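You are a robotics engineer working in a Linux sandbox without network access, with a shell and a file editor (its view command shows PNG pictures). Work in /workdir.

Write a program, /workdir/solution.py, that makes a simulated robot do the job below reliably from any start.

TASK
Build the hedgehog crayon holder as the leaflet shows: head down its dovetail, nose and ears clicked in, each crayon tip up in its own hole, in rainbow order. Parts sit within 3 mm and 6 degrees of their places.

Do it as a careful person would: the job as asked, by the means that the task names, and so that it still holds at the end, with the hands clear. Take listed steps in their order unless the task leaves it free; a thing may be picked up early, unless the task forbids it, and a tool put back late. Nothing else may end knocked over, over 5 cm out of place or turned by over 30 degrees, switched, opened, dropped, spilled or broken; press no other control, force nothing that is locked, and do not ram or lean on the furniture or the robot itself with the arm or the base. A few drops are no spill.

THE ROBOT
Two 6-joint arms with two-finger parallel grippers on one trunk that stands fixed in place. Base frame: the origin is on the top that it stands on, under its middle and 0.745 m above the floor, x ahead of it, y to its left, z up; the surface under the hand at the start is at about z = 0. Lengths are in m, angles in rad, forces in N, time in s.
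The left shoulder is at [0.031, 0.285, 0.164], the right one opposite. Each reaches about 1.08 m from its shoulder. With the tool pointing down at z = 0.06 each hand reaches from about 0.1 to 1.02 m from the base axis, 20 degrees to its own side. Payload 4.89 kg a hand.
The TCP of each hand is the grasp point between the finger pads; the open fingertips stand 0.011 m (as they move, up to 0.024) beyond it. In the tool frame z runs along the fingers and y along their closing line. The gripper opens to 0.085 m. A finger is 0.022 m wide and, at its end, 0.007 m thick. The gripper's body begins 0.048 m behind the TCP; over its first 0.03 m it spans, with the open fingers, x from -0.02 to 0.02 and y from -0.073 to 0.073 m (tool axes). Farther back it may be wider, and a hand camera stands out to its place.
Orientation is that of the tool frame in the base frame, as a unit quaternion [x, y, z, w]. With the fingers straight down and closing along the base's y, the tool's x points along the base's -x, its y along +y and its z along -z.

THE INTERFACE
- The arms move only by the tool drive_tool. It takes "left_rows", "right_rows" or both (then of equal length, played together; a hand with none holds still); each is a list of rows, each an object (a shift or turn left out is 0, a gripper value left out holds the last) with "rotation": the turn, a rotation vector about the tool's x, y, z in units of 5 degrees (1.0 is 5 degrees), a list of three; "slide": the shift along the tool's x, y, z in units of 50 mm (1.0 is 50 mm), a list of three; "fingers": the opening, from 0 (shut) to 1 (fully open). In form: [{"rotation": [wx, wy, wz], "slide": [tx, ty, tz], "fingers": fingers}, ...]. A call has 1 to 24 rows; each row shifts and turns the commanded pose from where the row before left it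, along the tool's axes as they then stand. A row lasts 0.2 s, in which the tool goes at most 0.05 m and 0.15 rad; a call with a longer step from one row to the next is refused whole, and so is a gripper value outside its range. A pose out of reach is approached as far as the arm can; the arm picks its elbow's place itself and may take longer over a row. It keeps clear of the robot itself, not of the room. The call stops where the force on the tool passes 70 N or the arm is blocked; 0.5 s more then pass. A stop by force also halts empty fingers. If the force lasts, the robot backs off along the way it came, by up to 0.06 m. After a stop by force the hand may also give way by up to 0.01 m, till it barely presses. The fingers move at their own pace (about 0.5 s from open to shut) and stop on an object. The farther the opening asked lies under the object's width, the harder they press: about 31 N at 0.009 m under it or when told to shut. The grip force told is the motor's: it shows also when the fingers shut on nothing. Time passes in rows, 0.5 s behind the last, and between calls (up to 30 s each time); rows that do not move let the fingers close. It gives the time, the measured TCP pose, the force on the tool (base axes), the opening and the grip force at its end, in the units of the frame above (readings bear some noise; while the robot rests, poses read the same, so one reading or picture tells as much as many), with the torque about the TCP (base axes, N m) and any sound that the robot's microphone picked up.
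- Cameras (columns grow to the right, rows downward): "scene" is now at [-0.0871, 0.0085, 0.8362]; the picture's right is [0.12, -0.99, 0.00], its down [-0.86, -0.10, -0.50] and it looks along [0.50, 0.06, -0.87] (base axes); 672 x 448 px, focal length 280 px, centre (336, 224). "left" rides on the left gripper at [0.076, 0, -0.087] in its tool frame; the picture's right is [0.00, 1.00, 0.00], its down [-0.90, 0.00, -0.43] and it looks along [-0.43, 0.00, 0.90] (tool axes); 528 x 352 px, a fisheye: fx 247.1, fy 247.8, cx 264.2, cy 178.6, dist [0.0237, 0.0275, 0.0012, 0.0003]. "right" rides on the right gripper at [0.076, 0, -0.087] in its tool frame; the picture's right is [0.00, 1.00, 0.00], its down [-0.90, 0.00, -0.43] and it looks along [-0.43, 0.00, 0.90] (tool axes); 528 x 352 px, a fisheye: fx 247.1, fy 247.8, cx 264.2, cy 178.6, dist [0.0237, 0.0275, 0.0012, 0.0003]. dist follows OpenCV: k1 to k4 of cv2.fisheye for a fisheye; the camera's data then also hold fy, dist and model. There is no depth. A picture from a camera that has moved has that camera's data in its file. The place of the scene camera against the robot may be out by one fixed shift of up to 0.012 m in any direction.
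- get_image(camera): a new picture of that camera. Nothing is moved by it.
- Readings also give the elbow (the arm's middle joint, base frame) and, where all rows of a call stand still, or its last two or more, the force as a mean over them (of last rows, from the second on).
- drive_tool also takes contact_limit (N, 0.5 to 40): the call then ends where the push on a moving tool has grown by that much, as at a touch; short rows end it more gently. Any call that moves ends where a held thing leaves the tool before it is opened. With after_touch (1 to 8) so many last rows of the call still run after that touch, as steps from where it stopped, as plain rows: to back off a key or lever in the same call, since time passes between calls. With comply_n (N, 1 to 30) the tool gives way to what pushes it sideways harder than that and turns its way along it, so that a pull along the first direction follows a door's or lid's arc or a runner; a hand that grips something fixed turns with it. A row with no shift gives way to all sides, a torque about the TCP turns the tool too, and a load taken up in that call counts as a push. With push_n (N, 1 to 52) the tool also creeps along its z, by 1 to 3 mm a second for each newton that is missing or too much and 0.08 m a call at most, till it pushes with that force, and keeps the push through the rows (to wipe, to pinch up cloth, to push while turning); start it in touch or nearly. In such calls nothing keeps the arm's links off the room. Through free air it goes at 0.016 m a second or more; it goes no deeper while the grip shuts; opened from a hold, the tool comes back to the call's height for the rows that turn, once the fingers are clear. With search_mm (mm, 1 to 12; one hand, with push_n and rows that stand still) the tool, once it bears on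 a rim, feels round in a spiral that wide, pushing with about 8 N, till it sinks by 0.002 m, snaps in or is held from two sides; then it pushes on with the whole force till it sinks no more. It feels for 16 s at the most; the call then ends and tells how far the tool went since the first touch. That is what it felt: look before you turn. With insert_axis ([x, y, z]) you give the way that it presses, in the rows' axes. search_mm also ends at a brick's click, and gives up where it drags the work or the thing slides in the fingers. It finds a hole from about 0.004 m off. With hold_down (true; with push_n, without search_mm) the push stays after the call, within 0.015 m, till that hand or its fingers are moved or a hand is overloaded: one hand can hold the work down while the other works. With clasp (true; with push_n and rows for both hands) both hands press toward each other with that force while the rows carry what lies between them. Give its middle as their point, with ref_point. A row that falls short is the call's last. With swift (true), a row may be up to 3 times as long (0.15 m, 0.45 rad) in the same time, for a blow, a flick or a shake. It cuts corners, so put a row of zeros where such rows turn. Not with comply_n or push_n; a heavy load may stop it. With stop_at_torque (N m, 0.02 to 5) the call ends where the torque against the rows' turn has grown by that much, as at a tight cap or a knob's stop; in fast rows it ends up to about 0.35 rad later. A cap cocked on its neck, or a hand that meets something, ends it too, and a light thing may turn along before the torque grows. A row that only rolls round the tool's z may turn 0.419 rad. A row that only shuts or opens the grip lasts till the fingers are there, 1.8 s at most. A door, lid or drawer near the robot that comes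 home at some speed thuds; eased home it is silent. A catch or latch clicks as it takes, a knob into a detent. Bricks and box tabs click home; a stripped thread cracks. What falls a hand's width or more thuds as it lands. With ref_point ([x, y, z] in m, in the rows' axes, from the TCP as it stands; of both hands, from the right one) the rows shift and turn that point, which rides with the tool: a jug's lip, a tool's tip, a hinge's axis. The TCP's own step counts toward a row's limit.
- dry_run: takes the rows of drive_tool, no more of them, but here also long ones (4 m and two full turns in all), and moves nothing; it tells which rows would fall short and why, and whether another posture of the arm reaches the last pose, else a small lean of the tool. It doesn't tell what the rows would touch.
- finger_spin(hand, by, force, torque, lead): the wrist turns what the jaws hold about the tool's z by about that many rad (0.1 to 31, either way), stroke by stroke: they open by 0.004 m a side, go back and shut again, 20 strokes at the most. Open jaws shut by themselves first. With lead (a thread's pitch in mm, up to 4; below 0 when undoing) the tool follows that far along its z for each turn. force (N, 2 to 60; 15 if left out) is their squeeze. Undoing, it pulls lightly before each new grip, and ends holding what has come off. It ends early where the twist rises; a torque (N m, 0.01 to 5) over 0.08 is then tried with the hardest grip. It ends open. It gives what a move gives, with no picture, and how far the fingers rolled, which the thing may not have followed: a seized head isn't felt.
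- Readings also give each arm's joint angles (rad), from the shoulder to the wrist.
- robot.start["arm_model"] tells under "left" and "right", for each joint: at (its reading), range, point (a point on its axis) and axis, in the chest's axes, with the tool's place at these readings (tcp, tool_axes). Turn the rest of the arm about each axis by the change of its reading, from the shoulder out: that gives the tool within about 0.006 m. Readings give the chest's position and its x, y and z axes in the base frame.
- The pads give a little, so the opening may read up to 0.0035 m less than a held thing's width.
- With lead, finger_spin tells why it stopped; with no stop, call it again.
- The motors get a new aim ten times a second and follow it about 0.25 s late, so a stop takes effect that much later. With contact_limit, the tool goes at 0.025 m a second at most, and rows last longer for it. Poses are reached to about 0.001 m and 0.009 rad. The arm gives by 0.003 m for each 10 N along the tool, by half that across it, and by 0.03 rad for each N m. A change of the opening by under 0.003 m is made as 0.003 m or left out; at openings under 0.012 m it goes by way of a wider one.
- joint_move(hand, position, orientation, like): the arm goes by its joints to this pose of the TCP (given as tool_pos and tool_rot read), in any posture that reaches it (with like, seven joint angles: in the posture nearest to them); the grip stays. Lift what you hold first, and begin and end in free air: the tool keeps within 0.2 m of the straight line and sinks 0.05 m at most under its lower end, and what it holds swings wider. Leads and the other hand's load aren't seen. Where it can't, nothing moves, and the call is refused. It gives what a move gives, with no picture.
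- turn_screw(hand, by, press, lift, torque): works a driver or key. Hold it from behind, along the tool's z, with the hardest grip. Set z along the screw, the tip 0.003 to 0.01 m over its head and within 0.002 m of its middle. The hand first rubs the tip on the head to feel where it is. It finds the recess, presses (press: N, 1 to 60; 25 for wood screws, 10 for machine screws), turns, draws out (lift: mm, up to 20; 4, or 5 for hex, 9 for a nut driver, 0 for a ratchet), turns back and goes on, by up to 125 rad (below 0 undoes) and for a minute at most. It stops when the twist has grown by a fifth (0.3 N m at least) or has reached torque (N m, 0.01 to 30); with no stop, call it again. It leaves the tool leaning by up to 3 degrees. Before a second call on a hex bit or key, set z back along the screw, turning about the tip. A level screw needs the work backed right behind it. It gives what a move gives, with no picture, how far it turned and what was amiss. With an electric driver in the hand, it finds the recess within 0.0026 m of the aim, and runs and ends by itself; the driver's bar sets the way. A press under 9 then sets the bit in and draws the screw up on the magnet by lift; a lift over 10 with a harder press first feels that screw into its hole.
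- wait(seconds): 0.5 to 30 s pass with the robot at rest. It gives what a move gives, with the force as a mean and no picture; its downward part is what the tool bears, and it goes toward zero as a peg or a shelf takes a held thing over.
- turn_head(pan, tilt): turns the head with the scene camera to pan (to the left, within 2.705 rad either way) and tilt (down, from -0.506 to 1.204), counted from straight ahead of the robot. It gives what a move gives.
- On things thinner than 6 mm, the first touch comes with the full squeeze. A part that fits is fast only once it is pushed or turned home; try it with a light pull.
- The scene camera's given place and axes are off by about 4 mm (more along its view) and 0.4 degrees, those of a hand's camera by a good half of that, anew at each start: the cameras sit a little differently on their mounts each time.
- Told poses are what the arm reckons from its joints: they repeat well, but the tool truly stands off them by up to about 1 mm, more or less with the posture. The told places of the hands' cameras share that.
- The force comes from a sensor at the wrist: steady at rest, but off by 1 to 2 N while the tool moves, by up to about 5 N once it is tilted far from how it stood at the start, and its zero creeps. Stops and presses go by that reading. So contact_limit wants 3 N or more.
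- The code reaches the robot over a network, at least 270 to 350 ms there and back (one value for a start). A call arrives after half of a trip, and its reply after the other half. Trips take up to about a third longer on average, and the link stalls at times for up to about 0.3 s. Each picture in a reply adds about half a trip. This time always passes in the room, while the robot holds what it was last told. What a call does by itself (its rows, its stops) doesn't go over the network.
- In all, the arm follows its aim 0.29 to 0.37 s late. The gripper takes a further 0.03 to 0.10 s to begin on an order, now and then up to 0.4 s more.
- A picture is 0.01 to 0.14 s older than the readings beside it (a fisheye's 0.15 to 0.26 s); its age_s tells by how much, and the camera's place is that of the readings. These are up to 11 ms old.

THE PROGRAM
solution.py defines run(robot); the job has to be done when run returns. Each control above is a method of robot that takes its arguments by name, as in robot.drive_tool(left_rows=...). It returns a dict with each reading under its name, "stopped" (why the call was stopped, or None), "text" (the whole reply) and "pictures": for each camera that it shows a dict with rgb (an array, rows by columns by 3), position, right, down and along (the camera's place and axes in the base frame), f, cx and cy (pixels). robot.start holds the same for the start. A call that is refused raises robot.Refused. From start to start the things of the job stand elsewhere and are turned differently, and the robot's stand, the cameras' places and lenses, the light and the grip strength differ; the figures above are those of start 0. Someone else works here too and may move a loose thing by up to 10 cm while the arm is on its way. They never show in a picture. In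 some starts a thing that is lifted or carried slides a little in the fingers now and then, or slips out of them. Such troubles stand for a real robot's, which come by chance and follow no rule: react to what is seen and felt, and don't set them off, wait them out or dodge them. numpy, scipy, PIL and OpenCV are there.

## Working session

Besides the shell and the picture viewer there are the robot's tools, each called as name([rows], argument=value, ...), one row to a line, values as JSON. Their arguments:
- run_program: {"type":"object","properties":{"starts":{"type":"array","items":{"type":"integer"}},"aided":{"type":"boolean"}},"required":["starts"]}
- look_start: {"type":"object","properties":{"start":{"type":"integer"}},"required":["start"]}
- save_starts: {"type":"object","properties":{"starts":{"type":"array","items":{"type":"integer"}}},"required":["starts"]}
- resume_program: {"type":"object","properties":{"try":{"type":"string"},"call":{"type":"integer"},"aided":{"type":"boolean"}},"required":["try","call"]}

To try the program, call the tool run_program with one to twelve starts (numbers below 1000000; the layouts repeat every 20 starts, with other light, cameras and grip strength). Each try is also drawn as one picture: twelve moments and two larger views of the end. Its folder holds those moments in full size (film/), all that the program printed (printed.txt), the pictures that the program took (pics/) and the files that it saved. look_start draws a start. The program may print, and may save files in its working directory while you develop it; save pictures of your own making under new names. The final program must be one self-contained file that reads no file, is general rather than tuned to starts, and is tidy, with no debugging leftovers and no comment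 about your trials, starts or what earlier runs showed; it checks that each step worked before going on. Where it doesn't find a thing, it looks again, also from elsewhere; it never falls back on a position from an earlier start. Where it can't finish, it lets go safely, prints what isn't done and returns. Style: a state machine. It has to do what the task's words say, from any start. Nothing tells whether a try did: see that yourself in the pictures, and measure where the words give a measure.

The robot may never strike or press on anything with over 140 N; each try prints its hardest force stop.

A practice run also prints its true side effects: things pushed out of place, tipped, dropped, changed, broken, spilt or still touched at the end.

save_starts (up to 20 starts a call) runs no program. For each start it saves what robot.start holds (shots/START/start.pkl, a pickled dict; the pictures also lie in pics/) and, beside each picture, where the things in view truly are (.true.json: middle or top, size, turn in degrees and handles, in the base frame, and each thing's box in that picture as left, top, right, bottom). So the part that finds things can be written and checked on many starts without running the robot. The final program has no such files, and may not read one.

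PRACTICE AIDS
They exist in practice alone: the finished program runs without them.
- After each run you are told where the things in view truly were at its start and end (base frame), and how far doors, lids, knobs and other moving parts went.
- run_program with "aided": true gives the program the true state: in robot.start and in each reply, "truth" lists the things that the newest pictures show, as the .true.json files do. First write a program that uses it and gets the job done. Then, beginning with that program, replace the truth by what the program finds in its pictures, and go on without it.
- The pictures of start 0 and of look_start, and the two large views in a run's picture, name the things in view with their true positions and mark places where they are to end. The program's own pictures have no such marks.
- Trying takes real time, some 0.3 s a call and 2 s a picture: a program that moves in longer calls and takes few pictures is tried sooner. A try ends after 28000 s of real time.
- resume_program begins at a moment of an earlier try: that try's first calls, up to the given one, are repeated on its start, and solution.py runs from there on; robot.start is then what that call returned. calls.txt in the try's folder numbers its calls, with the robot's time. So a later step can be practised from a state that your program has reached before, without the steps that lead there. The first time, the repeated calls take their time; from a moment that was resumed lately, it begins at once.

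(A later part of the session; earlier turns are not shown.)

```bash
cd /workdir && cat src/30_find.py src/32_fit.py
```

```text
# ---------------------------------------------------------------- searching the pictures

class Chart:
    """A level grid onto which views are redrawn, so that they can be searched together."""

    CELL = 1.25 * MM

    def __init__(self, sights, middle, half):
        cells = np.ceil(2 * np.broadcast_to(half, 2) / self.CELL).astype(int)
        self.grid = np.asarray(middle)[:2] - half + self.CELL * np.moveaxis(np.indices(cells), 0, -1)
        self.sights = sights

    def points(self, height, stride=1):
        return np.dstack([self.grid, np.broadcast_to(height, self.grid.shape[:2])])[::stride, ::stride]

    def layer(self, height, measure, stride=1):
        """A measure of the colours at this height; near and steep views count most."""
        points = self.points(height, stride)
        total, weights = 0.0, 3.0
        for view, mask in self.sights:
            pixels = view.project(points)
            ray = points - view.eye
            weight = inside(mask, pixels) * ray[..., 2] ** 2 / np.sum(ray ** 2, axis=-1) ** 2
            total += weight * measure(view.colours(pixels))
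            weights += weight
        return (total / weights).astype(np.float32)

    def search(self, probes, yaws, floor, least, allowed=True):
        """The pose on the floor at which the probes (layer, x, y) have their highest mean."""
        best, pose = least, None
        for yaw in yaws:
            offsets = carry(turn(z=yaw), [(x, y, 0) for _, x, y in probes]) / self.CELL
            total = sum(slid(layer, *offset[:2]) for (layer, _, _), offset in zip(probes, offsets))
            total = np.where(allowed, total / len(probes), -np.inf)
            cell = np.unravel_index(total.argmax(), total.shape)
            if total[cell] > best:
                best, pose = total[cell], shift(*self.grid[cell], floor) @ turn(z=yaw)
        return pose


def slid(layer, rows, columns):
    return cv2.warpAffine(layer, np.array([[1.0, 0, -columns], [0, 1.0, -rows]]), layer.shape[::-1],
                          flags=cv2.INTER_NEAREST)


def coolness(colours):
    """High on the mat and on paper, low on wood."""
    blurred = cv2.GaussianBlur(colours, (0, 0), 1.5)
    return np.clip((blurred[..., 2] + 5) / (blurred[..., 0] + 5), 0.6, 1.0) - 0.8


def darkness(radius, powers, most):
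    """A measure, up to `most`, of how much darker a disc is than nearly all of the ring around it.

    The powers of red, green and blue say what counts as dark.
    """
    cells = radius / Chart.CELL

    def measure(colours):
        grey = np.exp(np.log(cv2.GaussianBlur(colours, (0, 0), 0.7).clip(0) + 10) @ np.float32(powers))
        core, soft = (cv2.GaussianBlur(grey, (0, 0), cells * share) for share in (0.5, 0.25))
        ring = np.sort([slid(soft, 1.7 * cells * math.cos(a), 1.7 * cells * math.sin(a))
                        for a in np.arange(8) * math.pi / 4], axis=0)[2]
        return np.clip(1 - core / (ring + 1e-3), 0, most)
    return measure


def search_board(chart):
    cool = chart.layer(BOARD_TOP / 2, coolness)
    probes = []
    for layer, half in ((cool, BOARD_HALF - 4 * MM), (-cool, BOARD_HALF + 4 * MM)):
        for along, side in itertools.product(np.linspace(-0.9, 0.9, 7), (1, -1)):
            probes += [(layer, *(half * (along, side))), (layer, *(half * (side, along)))]
    return chart.search(probes, np.arange(-15, 16) * DEG, BOARD_TOP, 0.04)


def search_leaflet(chart, board):
    """The leaflet's foot is a pale edge on the table beyond the board."""
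    cool = chart.layer(0.0, coolness)
    probes = [(sign * cool, sign * 4 * MM, y * MM) for y in range(-200, 201, 40) for sign in (1, -1)]
    probes += [(-cool, 6 * MM, side * y * MM) for y in (216, 230, 250) for side in (1, -1)]
    beyond = (chart.grid - board[:2, 3]) @ board[:2, 0] - BOARD_HALF[0]
    return chart.search(probes, np.arange(-15, 16) * DEG, 0.0, 0.04, (beyond > 0.005) & (beyond < 0.15))


def search_spots(chart, spots):
    """The pose on the board of the thing that has these dark spots."""
    layers, probes = {}, []
    for (x, y, z), _, radius in spots:
        key = (round(z / (4 * MM)), radius)
        if key not in layers:
            layers[key] = chart.layer(BOARD_TOP + z, darkness(radius, (1, 0, 0), 0.5))
        probes.append((layers[key], x, y))
    return chart.search(probes, np.arange(0, 360, 3) * DEG, BOARD_TOP, 0.18)


def search_wood(chart, board):
    """The middle of the largest patch of bare wood on the board."""
    points = chart.points(BOARD_TOP)
    on_board = np.all(np.abs(carry(inverse(board), points)[..., :2]) < BOARD_HALF - 10 * MM, axis=-1)
    wood = (chart.layer(BOARD_TOP + 0.025, coolness) < -0.04) & on_board
    layer = cv2.GaussianBlur(np.float32(wood), (0, 0), 0.02 / Chart.CELL)
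    return points[np.unravel_index(layer.argmax(), layer.shape)]


def search_knobs(chart, room, blanks):
    """Places on the floor that look like a peg's knob; those that have drawn a blank come later."""
    height = cv2.GaussianBlur(room.floor(chart.points(0.0)), (0, 0), 8) + KNOB_RADIUS
    layer = cv2.GaussianBlur(chart.layer(height, darkness(KNOB_RADIUS, (-1.5, 2.5, 0), 1.0)), (0, 0), 1.5)
    peaks = (layer == cv2.dilate(layer, np.ones((9, 9), np.uint8))) & (layer > 0.16)
    knobs = chart.points(height)[peaks]
    failures = np.sum(cdist(knobs, np.reshape(blanks, (-1, 3))) < 0.015, axis=1)
    return knobs[np.argsort(-layer[peaks] * 0.7 ** failures)]


def colour_error(colours, name):
    """How far the hue and saturation are from those of this crayon."""
    colours = np.asarray(colours, np.float32)
    hsv = cv2.cvtColor(colours.clip(1).reshape(-1, 1, 3), cv2.COLOR_RGB2HSV).reshape(colours.shape)
    wanted = (0.5 if name == "pink" else 0.8) * np.exp(1j * DEG * CRAYON_HUES[name])
    return np.abs(hsv[..., 1] * np.exp(1j * DEG * hsv[..., 0]) - wanted)


def colour_at(points, sights):
    """The usual colour that is seen at these points."""
    samples = [np.zeros((1, 3))]
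    for view, mask in sights:
        pixels = view.project(points)
        samples.append(view.colours(pixels)[inside(mask, pixels)])
    return np.median(np.concatenate(samples), axis=0)


def search_colour(chart, name):
    """The middle and the axis of the longest rod of a crayon's colour, however it lies."""
    heights = np.arange(6, 120, 5) * MM
    cloud = np.concatenate([
        chart.points(z, 2)[chart.layer(z, lambda c: colour_error(c, name) < 0.25, 2) > 0.7] for z in heights])
    if len(cloud) < 20:
        return None
    tree = cKDTree(cloud)
    rod = cloud[tree.query_ball_point(cloud, 0.02, return_length=True).argmax()]
    for _ in range(3):
        near = cloud[tree.query_ball_point(rod, 0.06)]
        rod = near.mean(axis=0)
    return rod, np.linalg.svd(near - rod, full_matrices=False)[2][0]


# ---------------------------------------------------------------- fitting shapes to pictures

LEVEL = (3, 3, 0, 0, 0, 3)     # the leeway of a thing that can only slide about, in base axes
LOOSE = (3, 3, 3, 10, 10, 10)


def outline(view, thing, step):
    """Points of the thing on its outline in this view, their pixels and the outline's normals."""
    eye = carry(inverse(thing.pose), view.eye)
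    axes = turn(*swing(unit(thing.shape.middle - eye)))[:3, :3]

    def flat(points):
        local = (points - eye) @ axes
        return local[:, :2] / np.maximum(local[:, 2:], 1e-3) * view.focal[0]

    rings = [lump[cv2.convexHull(flat(lump).astype(np.float32), returnPoints=False).ravel()]
             for lump in thing.shape.lumps]
    rings = [np.r_[ring, ring[:1]] for ring in rings]
    pairs = []
    for ring in rings:
        length = np.r_[0, np.cumsum(np.linalg.norm(np.diff(flat(ring), axis=0), axis=1))]
        at = np.arange(step / 2, length[-1], max(step, length[-1] / 150))
        pair = np.array([np.array([np.interp(at + nudge, length, c) for c in ring.T]).T
                         for nudge in (0, -0.4, 0.4)])
        for other in rings:
            if other is not ring:
                corners = flat(other)
                outward = unit(np.diff(corners, axis=0))[:, ::-1] * (1, -1)
                beyond = np.sum((flat(pair[0])[:, None] - corners[:-1]) * outward, axis=-1)
                pair = pair[:, beyond.max(axis=1) > 1]
        pairs.append(pair)
    pairs = np.concatenate(pairs, axis=1)
    pairs = pairs[:, pairs[0, :, 2] > thing.sunk + 1 * MM]
    pixels = view.project(carry(thing.pose, pairs))
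    return pairs[0], pixels[0], unit(pixels[2] - pixels[1])[:, ::-1] * (1, -1)


def nearest_edges(view, pixels, normals, span):
    """How far along each normal the clearest edge lies, and how clear it is (0 to 1)."""
    steps = np.arange(-span - 1, span + 1.01, 0.25)
    lines = pixels[:, None] + normals[:, None] * steps[:, None]
    sideways = normals[:, None, ::-1] * (0.7, -0.7)
    profile = sum(view.colours(lines + k * sideways) for k in (-1, 0, 1)) / 3
    slope = np.linalg.norm(profile[:, 6:] - profile[:, :-6], axis=-1)
    slope /= np.linalg.norm(profile.mean(axis=1), axis=-1)[:, None] + 40
    steps, rows = steps[3:-3], np.arange(len(pixels))
    peak = np.argmax(slope * np.exp(-0.5 * (steps / span) ** 2), axis=1)
    for _ in range(3):
        peak = np.clip(peak, 1, len(steps) - 2)
        before, top, after = (slope[rows, peak + k] for k in (-1, 0, 1))
        summit = steps[peak] + 0.125 * np.clip((before - after) / np.minimum(before - 2 * top + after, -1e-9), -2, 2)
        peak += (after > top).astype(int) - (before > top)
    return summit, np.minimum(top / 0.2, 1)


def spot_rim(view, pose, spot, free):
    """A spot's pixel and its rim around that, or None if the view has no plain sight of it."""
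    centre, normal, radius = spot
    sight = unit(carry(inverse(pose), view.eye) - centre)
    facing = normal if normal.any() else sight
    middle = view.project(carry(pose, centre))
    rim = view.project(carry(pose @ shift(*centre) @ turn(*swing(facing)), lathe((0, radius)))) - middle
    plain = facing @ sight > 0.7 and sight[2] > 0.2 and inside(free, middle + 1.3 * rim).all()
    return (middle, rim) if plain else None


def spot_centre(view, middle, rim, span):
    """The pixel at the middle of the dark spot that has this rim, or None."""
    size = np.linalg.norm(rim, axis=1)
    around = np.round(middle).astype(int) + np.mgrid[-span:span + 1, -span:span + 1].reshape(2, -1).T
    core, ring = (view.colours(around[:, None] + share * rim[::4])[..., 0] for share in (0.5, 1.6))
    darker = 1 - (core.mean(axis=1) + 10) / (np.sort(ring, axis=1)[:, 1] + 10)
    middle = around[darker.argmax()].astype(float)
    shares = np.linspace(0, 1.8, 37)
    for _ in range(3):
        profile = view.colours(middle + rim[:, None] * shares[:, None])[..., 0]
        level = (np.quantile(profile[:, :12], 0.3) + profile[:, 24:].max(axis=1, keepdims=True)) / 2
        index = np.argmax(profile[:, 8:] > level, axis=1) + 8
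        low, high = (profile[np.arange(len(rim)), index + k] for k in (-1, 0))
        reach = (shares[index] - 0.05 * np.clip((high - level[:, 0]) / (high - low + 1e-6), 0, 1)) * size
        design = np.c_[unit(rim), size]
        weight = np.ones(len(rim))
        for _ in range(3):
            solution = np.linalg.lstsq(design * weight[:, None], reach * weight, rcond=None)[0]
            misfit = np.abs(design @ solution - reach)
            weight = 1 / np.hypot(1, misfit / 0.3)
        middle += np.clip(solution[:2], -2, 2)
    plain = darker.max() > 0.3 and 0.65 < solution[2] < 1.35 and np.median(misfit) < 0.2 + 0.03 * size.mean()
    return middle if plain else None


def fit(thing, sights, leeway, reach=4 * MM, mount=None):
    """Moves the thing until its outline and spots match the views; returns how well (0 to 1).

    `leeway` is the likely error of its pose, in mm along and degrees about its own axes, and
    `reach` how far to look for its edges. A `mount` is that of the views, and is corrected too.
    """
    sigma = np.r_[np.multiply(leeway, [MM] * 3 + [DEG] * 3), [3 * MM] * 3, [0.5 * DEG] * 3]
    moving = np.flatnonzero(np.r_[leeway, [mount is not None] * 6])
    axes = frame(None if leeway == LEVEL else thing.pose[:3, :3], thing.middle)
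    start, state, values = inverse(axes) @ thing.pose, np.zeros(12), np.zeros(len(moving))

    def place(values):
        state[moving] = values * sigma[moving]
        thing.pose = axes @ shift(*state[:3]) @ turn(*state[3:6]) @ start
        if mount is not None:
            mount[:] = state[6:]
            for view, _ in sights:
                view.remount(mount)

    def misfits(values, marks, scale):
        place(values)
        errors = np.concatenate(
            [weights * np.sum((view.project(carry(thing.pose, points)) - pixels) * normals, axis=1)
             for view, points, pixels, normals, weights in marks])
        return np.r_[errors * np.sqrt(2 / (1 + np.hypot(1, errors / scale))), 0.3 * values]

    for share in (1, 0.6, 0.3, 0):
        marks, matched, sought = [], 0.0, 0.0
        for view, free in sights:
            span = max(2, round(share * reach * view.focal[0] / np.linalg.norm(thing.middle - view.eye)))
            points, pixels, normals = outline(view, thing, 1.5)
            shown = inside(free, pixels)
            sought += max(shown.sum(), 0.4 * len(shown))
            if shown.any():
                points, pixels, normals = points[shown], pixels[shown], normals[shown]
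                offsets, clarity = nearest_edges(view, pixels, normals, span)
                matched += clarity @ np.exp(-0.5 * offsets ** 2)
                marks.append((view, points, pixels + normals * offsets[:, None], normals,
                              clarity * (0.1 if thing.shape.spots else 0.4)))
            for spot in thing.spots:
                rim = spot_rim(view, thing.pose, spot, free)
                pixel = rim and spot_centre(view, *rim, span)
                sought += 20 * bool(rim)
                if pixel is not None:
                    matched += 20
                    marks.append((view, spot[0], pixel, np.eye(2), 1.0))
        if not marks:
            return 0.0
        values = least_squares(misfits, values, args=(marks, 0.25 + share), max_nfev=6).x
        place(values)
    return matched / sought


def best_fit(shape, poses, sights, leeway, reach=4 * MM):
    """How well the shape fits from the best of these poses on, and the pose that it ends in."""
    things = [Thing("guess", shape, pose) for pose in poses]
    while things:
        scores = {thing: fit(thing, sights, leeway, reach) for thing in things}
        things = sorted(things, key=scores.get, reverse=True)[:len(things) // 3]
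    best = max(scores, key=scores.get)
    return scores[best], best.pose
```

```bash
cd /workdir && cat src/40_arm.py src/45_parts.py
```

```text
# ---------------------------------------------------------------- the arms

class Trouble(Exception):
    """A step went wrong in a way that a fresh look and another try may mend."""


class Room:
    """What a hand must keep clear of: the given things, the board and the table."""

    def __init__(self, things, board):
        skins = [carry(t.pose, t.shape.skin) for t in things if t.pose is not None]
        self.points = np.concatenate(skins + [[10 * UP] if board is None else carry(board, BOARD_RIM)])
        self.tree = cKDTree(self.points)
        self.board = board

    def floor(self, points):
        if self.board is None:
            return np.full(np.shape(points)[:-1], BOARD_TOP)
        local = carry(inverse(self.board), points)[..., :2]
        return BOARD_TOP * np.all(np.abs(local) < BOARD_HALF + 2 * MM, axis=-1)

    def distance(self, points):
        return float(self.tree.query(points, distance_upper_bound=0.12)[0].min())

    def around_hand(self, tool, width):
        """The hand's least spare room towards things, and towards the floor."""
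        boxes = gripper_boxes(width)
        near = self.points[self.tree.query_ball_point(carry(tool, (0.02, 0, -0.06)), 0.16)]
        local = carry(inverse(tool), near)
        local[:, 1] = np.abs(local[:, 1])
        beyond = np.maximum(boxes[:, None, :3] - local, local - boxes[:, None, 3:6])
        spare = np.linalg.norm(np.maximum(beyond, 0), axis=-1) + np.minimum(beyond.max(axis=-1), 0)
        corners = carry(tool, [block((b[0], b[3]), (-b[4], b[4]), (b[2], b[5])) for b in boxes])
        height = corners[..., 2] - self.floor(corners) - boxes[:, 6:]
        return float((spare - boxes[:, 6:]).min(initial=0.1)), float(height.min())


BARE_BOARD = Room([], None)


def row(twist, slide):
    return {"rotation": (twist / (5 * DEG)).tolist(), "slide": (slide / (50 * MM)).tolist()}


class Arm:
    """One arm with its hand and camera."""

    RESOLUTION = 1 * MM
    MARGIN = 0.018
    LINK_ROOM, ROBOT_ROOM = 0.06, 0.135
    ROLL_LIMIT = 2.98

    def __init__(self, robot, name):
        self.robot, self.name = robot, name
        self.reply = robot.start
        self.aim = self.pose
        self.mount = np.zeros(6)
        self.calibrated = False
        self.load = None
        self.grasp = None
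        self.snapped = False
        model = robot.start["arm_model"][name]
        joints = np.array(model["point"]) + robot.start["chest position"]
        self.base = joints[0]
        self.shoulder_offset, self.forearm_offset, self.wrist_offset = (
            (joints[i] - self.base) @ unit(model["axis"][1]) for i in (1, 4, 5))
        self.upper_arm, self.forearm = 0.425, 0.392
        self.side = math.copysign(1.0, self.base[1])
        self.rest = shift(0.40, self.side * 0.52, 0.34) @ hand(0)
        twin = self.links(self.rest).reshape(-1, 3) * (1, -1, 1)
        self.rest_of_robot = cKDTree(np.r_[twin, np.linspace(0 * UP, 0.8 * UP, 20)])

    def read(self, key):
        return self.reply[f"{self.name}_{key}"]

    @property
    def pose(self):
        return frame(Rotation.from_quat(self.read("tool_rot")).as_matrix(), self.read("tool_pos"))

    @property
    def width(self):
        return min(self.read("width"), FULL_OPENING)

    @property
    def yaw(self):
        return heading(self.aim[:3, 1]) - math.pi / 2

    # -- kinematics

    def wrist(self, position, along):
        """The wrist's centre, the axis of the elbow and the axis of the fifth joint."""
        centre = position - WRIST_TO_TCP * along
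        out = centre - self.base
        bearing = heading(out) - math.asin(np.clip(self.wrist_offset / np.hypot(*out[:2]), -1, 1))
        hinge = np.array([-math.sin(bearing), math.cos(bearing), 0.0])
        return centre, hinge, unit(np.cross(along, hinge))

    def roll(self, tool):
        fifth = self.wrist(tool[:3, 3], tool[:3, 2])[2]
        return math.atan2(fifth @ tool[:3, 1], -fifth @ tool[:3, 0])

    def rolled(self, position, along, roll):
        fifth = self.wrist(position, along)[2]
        x = np.cross(along, fifth) * -math.sin(roll) - fifth * math.cos(roll)
        return frame(np.c_[x, np.cross(along, x), along], position)

    def links(self, tool):
        """Points along each link from the arm's foot to the camera, or None if the pose is out of reach."""
        centre, hinge, fifth = self.wrist(tool[:3, 3], tool[:3, 2])
        knee = centre - 0.1 * fifth
        end = knee + (self.forearm_offset - self.wrist_offset) * hinge
        start = self.base + self.forearm_offset * hinge
        outward = np.cross(hinge, UP)
        reach = np.linalg.norm(end - start)
        if (not 0.17 < reach < 0.79 or (end - start) @ outward < 0.04
                or (centre - start) @ outward < 0.14 or abs(self.roll(tool)) > self.ROLL_LIMIT):
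            return None
        lift = math.acos((reach ** 2 + self.upper_arm ** 2 - self.forearm ** 2)
                         / (2 * reach * self.upper_arm))
        elbow = start + self.upper_arm * carry(turn(*(-lift * hinge)), unit(end - start))
        aside = (self.shoulder_offset - self.forearm_offset) * hinge
        ends = np.array([
            (self.base * (1, 1, 0), self.base), (self.base, start + 1.2 * aside), (start + aside, elbow + aside),
            (elbow, end), (end - 0.02 * unit(knee - end), knee), (knee - 0.015 * fifth, centre + 0.015 * fifth),
            (centre - 0.025 * tool[:3, 2], centre + 0.08 * tool[:3, 2]),
            carry(tool, [(0, 0, -0.14), (0, 0, 0)]), carry(tool, [(0, 0, -0.1), (0.08, 0, -0.1)])])
        return np.linspace(ends[:, 0], ends[:, 1], 10, axis=1)

    def fits(self, tool, room):
        """Whether the arm reaches this pose with its links clear of the room and of the robot."""
        links = self.links(tool)
        if links is None:
            return False
        inner, outer, whole_hand = (links[a:b].reshape(-1, 3) for a, b in ((0, 3), (3, 7), (6, 9)))
        return (outer[:, 2].min() > self.LINK_ROOM + BOARD_TOP and room.distance(outer) > self.LINK_ROOM
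                and self.rest_of_robot.query(links)[0].min() > self.ROBOT_ROOM
                and cdist(inner, whole_hand).min() > self.ROBOT_ROOM)

    def spare(self, tool, room, width):
        """The least spare room of the hand and its load on the way through the air."""
        spare = min(room.around_hand(tool, width))
        if self.load:
            skin = carry(tool @ self.grasp, self.load.shape.skin)
            spare = min(spare, room.distance(skin), skin[:, 2].min() - BOARD_TOP)
        return spare

    def line(self, start, goal):
        """Poses from start to goal that never wind the wrist through its stop."""
        ends = [np.r_[t[:3, 3], swing(-t[:3, 2]), self.roll(t)] for t in (start, goal)]
        change = ends[1] - ends[0]
        count = math.ceil(max(gap(start, goal) / 0.02, np.linalg.norm(change[3:]) / 0.1, 1))
        return [self.rolled(x[:3], -turn(*x[3:6])[:3, 2], x[6])
                for x in np.linspace(ends[0], ends[1], count + 1)[1:]]

    def route(self, goal, room, opening):
        """The lowest way up, across and down that keeps clear of things, or None."""
        start, widths = self.aim, (self.width, opening)
        least = [min(self.MARGIN, self.spare(end, room, width) - 1.5 * MM)
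                 for end, width in zip((start, goal), widths)]
        low, high = sorted((start[2, 3], goal[2, 3]))
        for height in np.r_[np.arange(high, 0.45, 0.015), np.arange(high - 0.03, low, -0.03)]:
            over = [shift(z=max(height - end[2, 3], 0)) @ end for end in (start, goal)]
            across = self.line(*over)
            if all(self.spare(pose, room, width) >= self.MARGIN and self.fits(pose, room)
                   for pose in across for width in set(widths)):
                up, down = self.line(start, over[0]), self.line(over[1], goal)
                if all(self.spare(pose, room, width) >= limit
                       for leg, width, limit in zip((up, down), widths, least) for pose in leg):
                    return up, across, down
        return None

    # -- motion

    def rows(self, poses, step=0.04):
        """The rows that take the aim through these poses."""
        rows = []
        for pose in poses:
            change = inverse(self.aim) @ pose
            twist = rotation_vector(change)
            count = math.ceil(max(gap(self.aim, pose) / step, np.linalg.norm(twist) / 0.14) - 1e-6)
            rows += [row(twist / count, carry(turn(*(-twist * i / count)), change[:3, 3] / count))
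                     for i in range(count)]
            self.aim = pose
        return rows

    def drive(self, rows, **options):
        """Plays the rows; tells whether they ended at a touch."""
        for first in range(0, len(rows), 24):
            self.reply = self.robot.drive_tool(**{f"{self.name}_rows": rows[first:first + 24]}, **options)
            self.snapped |= "snap" in self.reply["text"]
            stopped = self.reply["stopped"] or ""
            if self.load:
                self.load.pose = self.pose @ self.grasp
                if "left the tool" in stopped or self.width < 5 * MM:
                    self.load, self.aim = None, self.pose
                    raise Trouble("it slipped out of the fingers")
            if "as was asked" in stopped:
                return True
            if stopped:
                self.aim = self.pose
                raise Trouble(f"the {self.name} hand was stopped: {stopped}")
        return False

    def glide(self, rows):
        """Plays rows through free air, and takes note of an error that the arm can make good."""
        self.drive(rows + [{}])
        if np.linalg.norm(rotation_vector(inverse(self.aim) @ self.pose)) > 0.8 * DEG:
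            self.aim = frame(self.pose[:3, :3], self.aim[:3, 3])
        tip = self.grasp[:3, 3] if self.load else np.zeros(3)
        error = carry(self.pose, tip) - carry(self.aim, tip)
        self.aim = shift(*np.where(np.abs(error) > 0.6 * self.RESOLUTION, error, 0)) @ self.aim
        if np.linalg.norm(error) > 8 * MM:
            raise Trouble(f"the {self.name} hand fell short of its aim")

    def move(self, goal, step=0.012):
        self.glide(self.rows([goal], step))

    def feel(self, start, goal, step, force):
        """Moves from start to goal in short rows; tells whether it met that force on the way."""
        touched = self.drive(self.rows([start], 4 * MM) + self.rows([goal], step), contact_limit=force)
        if touched:
            way = unit(goal[:3, 3] - start[:3, 3])
            self.aim = shift(*(way * ((self.pose - goal)[:3, 3] @ way))) @ goal
        return touched

    def reaches(self, poses):
        """Asks the robot whether the arm would get through these poses."""
        poses = [self.aim] + poses[::-math.ceil(len(poses) / 24)][::-1]
        steps = [inverse(a) @ b for a, b in zip(poses, poses[1:])]
        rows = [row(rotation_vector(step), step[:3, 3]) for step in steps]
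        return "fall short" not in self.robot.dry_run(**{f"{self.name}_rows": rows})["text"]

    def travel(self, goal, room, opening=None, then=()):
        """Goes to the goal through free air, setting the opening aloft; tells whether there was a way."""
        legs = self.route(goal, room, self.width if opening is None else opening)
        if not legs or not self.reaches([*itertools.chain(*legs), *then]):
            return False
        up, across, down = (self.rows(leg) for leg in legs)
        if opening is not None and abs(opening - self.width) > 2 * MM:
            across += [{} for _ in range(4 - len(across))]
            across[0]["fingers"] = opening / FULL_OPENING
        self.glide(up + across + down)
        return True

    def set_opening(self, width):
        self.drive([{"fingers": width / FULL_OPENING}])

    def picture(self):
        picture = self.robot.get_image(camera=self.name)["pictures"][self.name]
        return View(self.name, picture, self.mount, self.pose, self.width)


HAND_DOWN = turn(y=math.pi)
CAMERA = np.array([0.076, 0.0, -0.087])


def hand(yaw, pitch=0.0):
    """A hand pointing down, leaning back towards `yaw`, with its camera on the other side."""
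    return turn(z=yaw) @ turn(y=pitch) @ HAND_DOWN


# ---------------------------------------------------------------- the parts

BOTTOM, BACK, FLANK = (0, 0, -1), (-1, 0, 0), (1, 0, 0)


class Hold:
    """A way to hold a part: the tool's pose in its frame, and the widths open and shut.

    It is given by the tool's attitude and the place of the fingertips' edge, in millimetres.
    """

    def __init__(self, attitude, edge, opening, width=14):
        self.opening, self.width = opening * MM, width * MM
        self.pose = shift(*np.multiply(edge, MM)) @ attitude @ shift(z=-fingertip(self.width))


def leaning(lean, flip=0):
    """The attitude of a hand that leans from a part's z and closes along its y."""
    return hand(0, -lean * DEG) @ turn(z=flip * DEG)


def all_round(closing, point, depth, opening, width):
    """Holds across two parallel faces of the head from all sides, the fingertips `depth` beyond the point."""
    attitudes = [closing @ leaning(lean, flip) for lean in range(0, 360, 15) for flip in (0, 180)]
    holds = [Hold(attitude, point + depth * attitude[:3, 2], opening, width) for attitude in attitudes]
    head = Room([Thing("head", HEAD, np.eye(4))], None)
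    return [hold for hold in holds if head.around_hand(hold.pose, hold.opening)[0] > 1 * MM]


def pinches(bearings, point, offsets, opening):
    """Holds on a lying round part from above, closing at these bearings from straight across."""
    leans = ((90, 5.5, 0), (90, 3, 0), (70, 2, -3), (110, 2, 3), (50, -2, -7), (130, -2, 7))
    return [Hold(about @ leaning(lean, flip), carry(about, (depth, 0, offset + lag)) + (0, 0, point), opening)
            for about in (turn(x=bearing * DEG) for bearing in bearings)
            for (lean, depth, lag), offset, flip in itertools.product(leans, offsets, (0, 180))]


# Shut fingers behind a thing that is to be pushed along x.
NUDGES = [Hold(attitude, carry(attitude, (11 * bool(pitch), 0, 0)) + (-14, 0, height), 0, 0)
          for height, pitch, yaw in itertools.product((3, 6, 10), (0, 25, 45), range(0, 360, 90))
          for attitude in [hand(yaw * DEG, pitch * DEG)]]


def around(step, stretch, count):
    """Offsets from an expected place, the nearest first; errors along x are `stretch` times as likely."""
    grid = itertools.product(range(-4, 5), repeat=2)
    return step * MM * np.array(sorted(grid, key=lambda p: math.hypot(p[0], stretch * p[1]))[:count])


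class Part(Thing):
    """A loose piece and where it belongs: at `seat` in its host, which it leaves along the seat's z."""

    fitting_holds = ()    # holds from which it can be put into its seat
    moving_holds = ()     # holds that only serve to lay it down elsewhere
    awkward_holds = ()    # the same, but less sure
    rests = [FLANK]       # the sides that it can lie on, the handiest first
    lays = [(FLANK, FLANK)]    # ways to lay it down: the side that is put down, and the one it comes to lie on
    spins = np.array([0, 1, -1, 2, -2, 3, -3, 4, -4, 5, -5, 6]) * 30 * DEG    # turns that change nothing
    entry = 0.0           # the height above the seat at which it meets its host
    caught = 0.0          # the height under which it stays in when it is let go
    standoff = 0.0        # how far above the entry it is lined up
    lead_in = (0, 0)      # the offset at which it comes down to the entry
    offsets = ()          # the offsets at which it is then tried
    wriggle = 0.0         # the radius on which it is rubbed round where it sticks at the entry
    way_out = 0.0         # how far the opened hand backs off
    seated_to = -1.0      # its z under which it is hidden once it is seated
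    top = None            # where to press it
    slack = None          # its leeway in the fingers
    play = None           # its leeway in the seat
    clicks = False
    bearing = 17.5 * DEG  # how far off the fingers' line the camera sees well while it is held

    def __init__(self, name, shape, host, seat, spot=None):
        super().__init__(name, shape)
        self.host, self.seat, self.spot = host, seat, spot
        self.leeway = None
        self.placed = self.pressed = self.home = self.reviewed = False
        self.tries = 0

    @property
    def goal(self):
        return self.host.pose @ self.seat

    def resting(self, place, attitude, side):
        """The pose nearest to this attitude in which it lies at this place with this side down."""
        attitude = frame(attitude[:3, :3])
        pose = turn(*-swing(-carry(attitude, unit(side)))) @ attitude @ shift(*-self.shape.middle)
        return shift(*place) @ shift(z=-carry(pose, np.concatenate(self.shape.lumps))[:, 2].min()) @ pose

    def side_down(self):
        return min(self.rests, key=lambda side: self.pose[2, :3] @ unit(side))

    def may_be_fitted(self):
        """Only from lying flat on its handiest side is its place in the fingers known well enough."""
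        return self.pose[2, :3] @ self.rests[0] < -0.9999

    def can_lay(self, side, grasp, opening):
        """Whether a hand with this grasp can put that side down on the board."""
        tool = self.resting(BOARD_TOP * UP, np.eye(4), side) @ inverse(grasp)
        return tool[2, 2] < -0.55 and BARE_BOARD.around_hand(tool, opening)[1] > -1 * MM

    def turning_holds(self, side):
        """For each way to lay it down that is a step on from lying on this side, the holds that allow it."""
        handier = self.rests[:min(self.rests.index(side), 2)]
        return [[hold for hold in self.moving_holds if self.can_lay(first, inverse(hold.pose), hold.opening)]
                for first, last in self.lays if last in handier]


class Head(Part):
    """Its back is laid against the body before it goes down, as the dovetail is widest there."""

    fitting_holds = [Hold(leaning(0, 180), (14, 0, z), opening, 54) for z in (8.5, 13.5, 17.5) for opening in (72, 64)]
    moving_holds = sum((all_round(*faces) for faces in (
        (turn(), (12, 0, 20), 10, 68, 54), (turn(), (12, 0, 20), 2, 62, 54), (turn(), (5, 0, 20), 6, 62, 54),
        (turn(), (21, 0, 20), 6, 62, 54), (turn(), (56, 0, 9), 5, 33, 23),
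        (turn(z=90 * DEG), (28, 0, 12), 7, 85, 76),
        (turn(x=90 * DEG), (10, 0, 20), 10, 54, 40), (turn(x=90 * DEG), (10, 0, 20), 0, 48, 40))), [])
    rests = [BOTTOM, BACK, (0.51, 0, 0.86), (0.02, 0, 1), *mirrored([(0.38, 0.93, 0), (0, 1, 0), (-0.85, 0.53, 0)])]
    lays = ([((math.tan(tilt * DEG), 0, -1), BOTTOM) for tilt in (0, 15, -15, 30, -30, 42, 54)]
            + [((-1, y, 0), BACK) for y in (0, 0.2, -0.2)] + [(side, side) for side in rests[2:]])
    spins = [0.0]
    entry, caught, standoff, way_out = 41.5 * MM, 24 * MM, 18 * MM, 45 * MM
    lead_in = (3 * MM, 0)
    offsets = [(-1.4 * MM, y * MM) for y in (0, 1, -1, 2, -2)]
    top = (10 * MM, 0, 40 * MM)
    slack, play = (2, 0.5, 2, 0, 2, 0.5), (2, 2, 0, 0, 0, 2)
    bearing = 0.0


class Peg(Part):
    fitting_holds = [Hold(leaning(35), (-3.3, 0, 1.7), opening) for opening in (28, 22)]
    moving_holds = pinches([0], 6, (0, 5, -5), 28) + pinches([0], 6, (0, 5, -5), 20)
    awkward_holds = pinches((90, 75, -75), 2.5, (0, 6, -6), 33) + pinches((30, -30), 3, (0, 6, -6), 26)
    entry, caught, standoff, way_out = STEM_LENGTH, 9 * MM, 20 * MM, 25 * MM
    offsets, wriggle = around(1.6, 1.6, 11), 1 * MM
    seated_to, top = -1.5 * MM, (0, 0, KNOB_LENGTH)
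    slack, play = (0, 0.3, 2, 0, 0, 0), (0.3, 0.3, 0.1, 0, 0, 0)
    clicks = True

    def is_seen(self, score, sights):
        return score > 0.5


class Crayon(Part):
    fitting_holds = [Hold(leaning(0), (0, 0, 46), 32), Hold(leaning(0), (0, 0, 52), 24)] + [
        Hold(leaning(lean), (5.5 - 11 * math.cos(lean * DEG), 0, 52), opening)
        for lean in (45, 55) for opening in (30, 22)]
    moving_holds = pinches([0], 42, (0, 13, -14, 26, -28), 30) + pinches([0], 42, (0, 13, -14, 26, -28, -38), 20)
    rests = [FLANK, BOTTOM]
    entry, caught, standoff, way_out = HOLE_DEPTH, 10 * MM, 50 * MM, 55 * MM
    offsets, wriggle = around(1.8, 1.3, 11), 1.2 * MM
    seated_to, top = HOLE_DEPTH, (0, 0, CRAYON_LENGTH)
    slack, play = (0.7, 0.3, 1.5, 0.2, 0.5, 0), (1, 1, 1, 2, 2, 0)

    def colour_error(self, sights):
        return colour_error(colour_at(carry(self.pose, np.outer(np.linspace(0.03, 0.08, 12), UP)), sights), self.name)

    def is_seen(self, score, sights):
        return score > 0.25 and self.colour_error(sights) < 0.33

    def may_be_fitted(self):
        return True


def kit(body):
    """The parts in the leaflet's order."""
    head = Head("head", HEAD, body, shift(-0.5 * MM))
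    parts = [head] + [Peg(name, PEG, head, shift(*spot[0]) @ turn(z=math.pi), spot)
                      for name, spot in zip(PEG_HOLES, head.spots)]
    for (colour, side, hole), spot in zip(CRAYON_PLAN, body.spots):
        axis = unit([-math.tan(CRAYON_HOLES[hole][3] * DEG), side * math.tan(HOLE_SPLAY), 1])
        seat = shift(*spot[0]) @ turn(*swing(axis)) @ turn(z=math.pi) @ shift(z=-HOLE_DEPTH)
        parts.append(Crayon(colour, CRAYON, body, seat, spot))
    return parts
```

```bash
cd /workdir && sed -n 1,345p src/50_job.py
```

```text
# ---------------------------------------------------------------- the job

class Job:
    """The state machine. Each state is a method that returns the next one."""

    TRIES = 12
    HOVER = 0.055
    NEIGHBOURHOOD = 0.09
    AREA = ((0.35, 0.0), np.array([0.35, 0.60]))
    # Rounds of points on the table that each hand looks down on, y towards its own side.
    ROUNDS = [[(0.45, 0.33), (0.45, 0.11), (0.28, 0.11), (0.28, 0.33)],
              [(0.30, 0.50), (0.50, 0.46), (0.50, 0.22), (0.37, 0.22), (0.37, 0.0), (0.22, 0.05), (0.12, 0.2)]]

    def __init__(self, robot):
        self.robot = robot
        self.arms = [Arm(robot, "left"), Arm(robot, "right")]
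        self.racks = Thing("board", RACKS)
        self.leaflet = Thing("leaflet", LEAFLET)
        self.body = Thing("body", BODY)
        self.parts = kit(self.body)
        self.head, self.pegs, self.crayons = self.parts[0], self.parts[1:4], self.parts[4:]
        self.overview = []
        self.blanks = []
        self.due = self.part = self.head
        self.hold = self.spin = self.seat_spin = self.origin = None
        self.fitting = False
        self.misses = 0

    def run(self):
        state = self.begin
        state = RESUME(self) or state  # DBG
        while state and self.due.tries < self.TRIES:
            DBG('--', state.__name__, self.part.name, self.arm.name, round(self.arm.reply['time']))  # DBG
            SNAP(self, state)  # DBG
            try:
                state = state()
            except (Trouble, self.robot.Refused) as trouble:
                print(f"{self.part.name}: {trouble}")
                self.due.tries += 1
                state = self.recover
        try:
            self.withdraw()
        except (Trouble, self.robot.Refused) as trouble:
            print(trouble)
        undone = [part.name for part in self.parts if not part.home]
        print("Not done: " + ", ".join(undone) if undone else "The hedgehog is built.")

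    # -- the surroundings

    def things(self, *without):
        return [thing for thing in (self.racks, self.leaflet, self.body, *self.parts)
                if thing.pose is not None and thing not in without]

    def room(self, *without):
        return Room(self.things(self.arm.load, *without), self.racks.pose)

    def sights(self, views, point, *without):
        """The views, each with the mask of where nothing known stands in front of this point."""
        return [(view, view.mask(self.things(*without), np.linalg.norm(point - view.eye))) for view in views]

    def match(self, thing, views, leeway, **options):
        """Fits a thing to the views and tells whether it is there; what is built onto it goes along."""
        before, sights = thing.pose, self.sights(views, thing.middle, thing)
        score = fit(thing, sights, leeway, **options)
        DBG('  match', thing.name, '%.2f' % score, 'col %.2f' % thing.colour_error(sights) if thing in self.crayons else '', thing=thing, views=views)  # DBG
        if not thing.is_seen(score, sights):
            thing.pose = before
            return False
        for part in self.parts:
            if part.home and thing in (part.host, self.body):
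                part.pose = part.goal
        return True

    def confirm(self, thing, views, leeway, **options):
        if not self.match(thing, views, leeway, **options):
            raise Trouble(f"the {thing.name} is not seen where it was expected")

    # -- moving and looking

    def go(self, goal, opening=None):
        if not self.arm.travel(goal, self.room(), opening):
            raise Trouble(f"the {self.arm.name} hand finds no free way")

    def park(self):
        self.go(self.arm.rest, FULL_OPENING)

    def use(self, arm):
        if arm is not self.arm:
            self.park()
            self.arm = arm

    def look(self, point, distance, things=(), yaw=None, pitch=15, apart=()):
        """A picture of the point from about this attitude, well apart from these views, or the next best."""
        arm, room, screens = self.arm, self.room(), self.room(*things)
        yaw = arm.yaw if yaw is None else yaw
        bearing = (arm.load or Part).bearing
        opening = None if arm.load else FULL_OPENING
        options = []
        for swerve, lean, farther in itertools.product(range(-180, 180, 30), {pitch, -15, 0, 15, 30, 45}, (0, 20, 45, 80)):
            attitude = hand(yaw + swerve * DEG, lean * DEG)
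            ray = carry(attitude, (-math.sin(bearing), 0, math.cos(bearing)))
            eye = point - (distance + farther * MM) * ray
            likeness = sum(max(30 - angle(ray, point - view.eye) / DEG, 0) for view in apart)
            options.append((abs(swerve) / 2 + abs(lean - pitch) + farther + 30 * likeness,
                            shift(*(eye - carry(attitude, CAMERA))) @ attitude, point - 0.02 * ray, eye))
        for _, tool, *line_of_sight in sorted(options, key=lambda option: option[0]):
            if (screens.distance(np.linspace(*line_of_sight, 30)) > 5 * MM and arm.fits(tool, room)
                    and arm.spare(tool, room, opening or arm.width) > arm.MARGIN and arm.travel(tool, room, opening)):
                return arm.picture()
        raise Trouble("there is no free place to look from")

    # -- finding things

    def read_overview(self):
        """Finds everything that is not yet built in from the pictures of the whole table."""
        loose = [part for part in self.parts if not part.home]
        for part in loose:
            part.pose, part.leeway, part.sunk = None, None, -1.0
        chart = Chart([(view, view.free) for view in self.overview], *self.AREA)
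        self.racks.pose = search_board(chart)
        if self.racks.pose is None:
            return
        self.leaflet.pose = search_leaflet(chart, self.racks.pose)
        self.find_racked([part for part in self.crayons if part in loose])
        body, head = self.body, self.head
        if body.pose is None or not self.match(body, self.nearest(body.middle, self.overview), LEVEL):
            self.find_by_spots(body, chart, body.spots + (head.spots if head.home else []))
        if not head.home:
            self.find_by_spots(head, chart, head.spots)
        self.match(self.racks, self.overview, (3, 3, 0, 0, 0, 0.5))
        for crayon in self.crayons:
            if crayon.pose is None:
                self.find_crayon(crayon, self.overview, *self.AREA)
        if head.pose is None and body.pose is not None:
            self.find_toppled_head(self.overview, *self.AREA)
        self.find_pegs([part for part in self.pegs if part in loose], self.overview, *self.AREA)

    def nearest(self, point, views):
        """The views that show this point best."""
        views = [view for view in views if inside(view.free, view.project(point))]
        return sorted(views, key=lambda view: np.linalg.norm(point - view.eye))[:3]

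    def find_racked(self, crayons):
        poses = [self.racks.pose @ shift(*hole) @ turn(z=-math.pi / 2) for hole in RACK_HOLES]
        shafts = [carry(pose, np.outer(np.linspace(0.035, 0.07, 8), UP)) for pose in poses]
        colours = [colour_at(shaft, [(view, view.free) for view in self.nearest(shaft[4], self.overview)])
                   for shaft in shafts]
        errors = np.reshape([colour_error(colours, crayon.name) for crayon in crayons], (-1, len(poses)))
        for row, column in zip(*linear_sum_assignment(errors.clip(max=0.4))):
            if errors[row, column] < 0.3:
                crayon = crayons[row]
                crayon.pose, crayon.leeway, crayon.sunk = poses[column], (3, 3, 0, 0.1, 0.1, 0), RACK_DEPTH

    def find_by_spots(self, thing, chart, spots):
        thing.pose = search_spots(chart, spots)
        if thing.pose is not None and not self.match(thing, self.nearest(thing.middle, self.overview), LEVEL):
            thing.pose = None

    def find_toppled_head(self, views, middle, half):
        head = self.head
        place = search_wood(Chart([(view, view.mask(self.things(head))) for view in views], middle, half),
                            self.racks.pose)
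        guesses = [head.resting(place, turn(z=yaw * DEG), side) for side in head.rests for yaw in range(0, 360, 20)]
        score, pose = best_fit(HEAD, guesses, self.sights(self.nearest(place, views), place, head), LEVEL, 8 * MM)
        head.pose = pose if score > 0.4 else None
        DBG('  toppled', place.round(3), '%.2f' % score, pose[2, :3].round(2))  # DBG

    def find_pegs(self, pegs, views, middle, half):
        """Gives each of the pegs the likeliest knob of its colour within this area."""
        chart = Chart([(view, view.mask(self.things(*pegs))) for view in views], middle, half)
        for peg in pegs:
            peg.pose = None
        for knob in search_knobs(chart, self.room(), self.blanks)[:len(pegs) + 6]:
            if all(peg.pose is not None for peg in pegs):
                break
            sights = self.sights(self.nearest(knob, views), knob, *pegs)
            starts = [(knob, 0.8), (knob, 0)] + [(knob + 7 * MM * level(k * 60 * DEG), 0) for k in range(6)]
            guesses = [pointing(level(yaw * DEG) - slope * UP, start) @ shift(z=-KNOB_LENGTH / 2)
                       for start, slope in starts for yaw in range(0, 360, 30)]
            score, pose = best_fit(PEG, guesses, sights, (1.5, 3, 3, 15, 5, 0))
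            red, green, _ = colour_at(carry(pose, lathe((5 * MM, 3 * MM), (10 * MM, 3 * MM))), sights)
            black = red - green < 0.22 * (green + 15)
            DBG('  knob', knob.round(3), '%.2f red %.2f' % (score, (red - green) / (green + 15)))  # DBG
            takers = [peg for peg in pegs if peg.pose is None and black == (peg.name == "nose")]
            if takers and score > 0.55 and all(np.linalg.norm(carry(pose, PEG.middle) - peg.middle) > 10 * MM
                                               for peg in self.pegs if peg.pose is not None):
                takers[0].pose = pose

    def find_crayon(self, crayon, views, middle, half):
        chart = Chart([(view, view.mask(self.things(crayon))) for view in views], middle, half)
        rod = search_colour(chart, crayon.name)
        crayon.pose = None
        if rod:
            centre, axis = rod
            guesses = [pointing(way * axis, centre) @ shift(z=along * MM - CRAYON_LENGTH / 2)
                       for way in (1, -1) for along in (-16, -8, 0, 8, 16)]
            sights = self.sights(self.nearest(centre, views), centre)
            score, pose = best_fit(CRAYON, guesses, sights, (5, 5, 8, 10, 10, 0), 7 * MM)
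            DBG('  rod', centre.round(3), axis.round(2), '%.2f' % score)  # DBG
            crayon.pose = pose if score > 0.5 else None

    # -- states: getting to know the scene

    def begin(self):
        for self.arm in reversed(self.arms):
            self.park()
        return self.survey

    def survey(self):
        self.overview = []
        yaw = (0, 30, -30)[self.due.tries // 2 % 3] * DEG
        for points in self.ROUNDS:
            for arm in sorted(self.arms, key=lambda arm: arm is not self.arm):
                self.use(arm)
                self.overview += [self.look(np.array([x, arm.side * y, 0.0]), 0.33, yaw=yaw) for x, y in points]
            self.read_overview()
            if self.due.tries < 4 and all(thing.pose is not None for thing in (self.racks, self.body, self.due)):
                break
        if self.racks.pose is None or self.body.pose is None:
            raise Trouble("the board or the body is not found")
        return self.choose if all(arm.calibrated for arm in self.arms) else self.calibrate

    def calibrate(self):
        """Measures how each camera sits on its hand, by the body's holes seen from five sides."""
        for arm in sorted(self.arms, key=lambda arm: arm is not self.arm):
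            self.use(arm)
            back = carry(self.body.pose, (-0.07, 0, 0.05))
            views = [self.look(back, 0.16, [self.body], arm.side * yaw * DEG, pitch)
                     for yaw, pitch in ((90, 20), (40, 30), (0, -8), (-90, 20), (-150, 5))]
            mount = np.zeros(6)
            self.confirm(self.body, views, (10, 10, 0, 0, 0, 5), reach=8 * MM, mount=mount)
            DBG('  mount', (mount[:3] / MM).round(2), (mount[3:] / DEG).round(2))  # DBG
            arm.mount, arm.calibrated = mount, True
            for view in self.overview:
                if view.camera == arm.name:
                    view.remount(mount)
        self.read_overview()
        return self.choose

    # -- states: fetching a part

    def choose(self):
        todo = [part for part in self.parts if not part.home]
        if not todo:
            return self.review
        self.due = self.part = todo[0]
        if self.due.placed and (self.due.pose is None or self.due.tries % 2):
            self.due.pose = self.due.goal
            return self.verify
        if self.due.pose is None:
            raise Trouble("it is not found")
        if self.due is self.head:
            self.part = next((peg for peg in self.pegs if self.in_the_heads_place(peg)), self.head)
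        return self.plan

    def in_the_heads_place(self, part):
        place = Room([Thing("place", HEAD, self.head.goal)], None)
        return (part is not self.head and not self.head.home and part.pose is not None
                and place.distance(carry(part.pose, part.shape.skin)) < 0.022)

    def plan(self):
        """Brings a hand over the part, to fit it or else to lay it down where it can be taken better."""
        part = self.part
        if part.leeway is None:
            return self.inspect
        ways = [(False, holds) for holds in part.turning_holds(part.side_down()) + [part.moving_holds, part.awkward_holds]]
        if part is self.due and part.may_be_fitted():
            ways.insert(len(ways) if part.tries % 4 == 3 else 0, (True, part.fitting_holds))
        for fitting, holds in ways:
            for arm, hold, spin in itertools.islice(self.choices(part, part.pose, holds, fitting), 6):
                self.use(arm)
                tool = part.pose @ turn(z=spin) @ hold.pose
                if arm.travel(shift(z=self.HOVER) @ tool, self.room(), hold.opening, then=[tool]):
                    self.fitting, self.hold, self.spin = fitting, hold, spin
                    return self.approach
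        return self.make_room

    def make_room(self):
        """Turns to the nearest loose part that is in the way, if there is one. Crayons may go in any order."""
        part = self.part
        loose = {other: np.linalg.norm(other.middle - part.middle) for other in self.things(part)
                 if other in self.parts and not other.home and (other.sunk < 0 or part in self.crayons)}
        if part is not self.due or min(loose.values(), default=np.inf) > self.NEIGHBOURHOOD - 0.01:
            return self.nudge
        self.part = min(loose, key=loose.get)
        if self.part.sunk > 0:
            self.due = self.part
            self.due.tries += 1
        return self.plan

    def strokes(self, part):
        """Each start and run of a push that would bring the part to where there is room to grasp it."""
        room, skin = self.room(part), carry(part.pose, part.shape.skin)
        least = min(room.distance(skin), 3 * MM) - 1.5 * MM
        for length, yaw in itertools.product((0.025, 0.05, 0.1, 0.15, 0.2), Part.spins + heading(part.pose[:3, 2])):
            track = shift(*part.middle[:2], skin[:, 2].min()) @ turn(z=yaw)
            run, local = length * level(yaw), carry(inverse(track), skin)
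            if (room.distance(np.linspace(skin, skin + run, round(length / 0.005))) > least
                    and any(self.choices(part, shift(*run) @ part.pose, part.moving_holds, False))):
                yield track @ shift(local[np.abs(local[:, 1]) < 7 * MM, 0].min()), (length + 8 * MM) * level(yaw)

    def nudge(self):
        """Pushes the part into the open with the shut fingers."""
        room, others = self.room(), self.room(self.part)
        for behind, run in self.strokes(self.part):
            for hold, arm in itertools.product(NUDGES, self.by_nearness(self.part.middle)):
                start = behind @ hold.pose
                end = shift(*run) @ start
                if self.room_to_take(start, hold, room) > 1 * MM and all(
                        arm.fits(tool, room) and self.room_to_take(tool, hold, others) > 1 * MM
                        for tool in arm.line(start, end)):
                    self.use(arm)
                    if arm.travel(shift(z=self.HOVER) @ start, room, 0, then=[start, end]):
                        DBG('  nudge', behind[:3, 3].round(3), run.round(3), start[:3, 2].round(2))  # DBG
                        if not arm.feel(arm.aim, start, 3 * MM, 6):
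                            arm.feel(start, end, 4 * MM, 8)
                        arm.move(shift(z=self.HOVER) @ arm.aim)
                        self.due.tries += 1
                        return self.survey
        raise Trouble("there is no room to take hold of it")

    def by_nearness(self, point):
        return sorted(self.arms, key=lambda arm: np.linalg.norm(point - arm.base) - 0.05 * (arm is self.arm))

    def choices(self, part, pose, holds, fitting):
        """Each arm, hold and spin that will do for the part in this pose, the roomy and upright ones first."""
        room, options = self.room(part), []
        for spin in part.spins:
            spun = pose @ turn(z=spin)
            for hold in holds:
                tool = spun @ hold.pose
                if tool[2, 2] < -0.48:
                    spare = self.room_to_take(tool, hold, room)
                    if spare > 0.3 * MM:
                        options.append((min(spare, 3 * MM) - tool[2, 2] * MM, hold, spin, tool))
        for _, hold, spin, tool in sorted(options, key=lambda option: -round(option[0], 6)):
            for arm in self.by_nearness(pose[:3, 3]):
                if (arm.fits(tool, room) and arm.fits(shift(z=self.HOVER) @ tool, room)
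                        and (not fitting or self.way_in(part, arm, inverse(hold.pose), hold.width, part.spins))):
                    yield arm, hold, spin

    def room_to_take(self, tool, hold, room):
```

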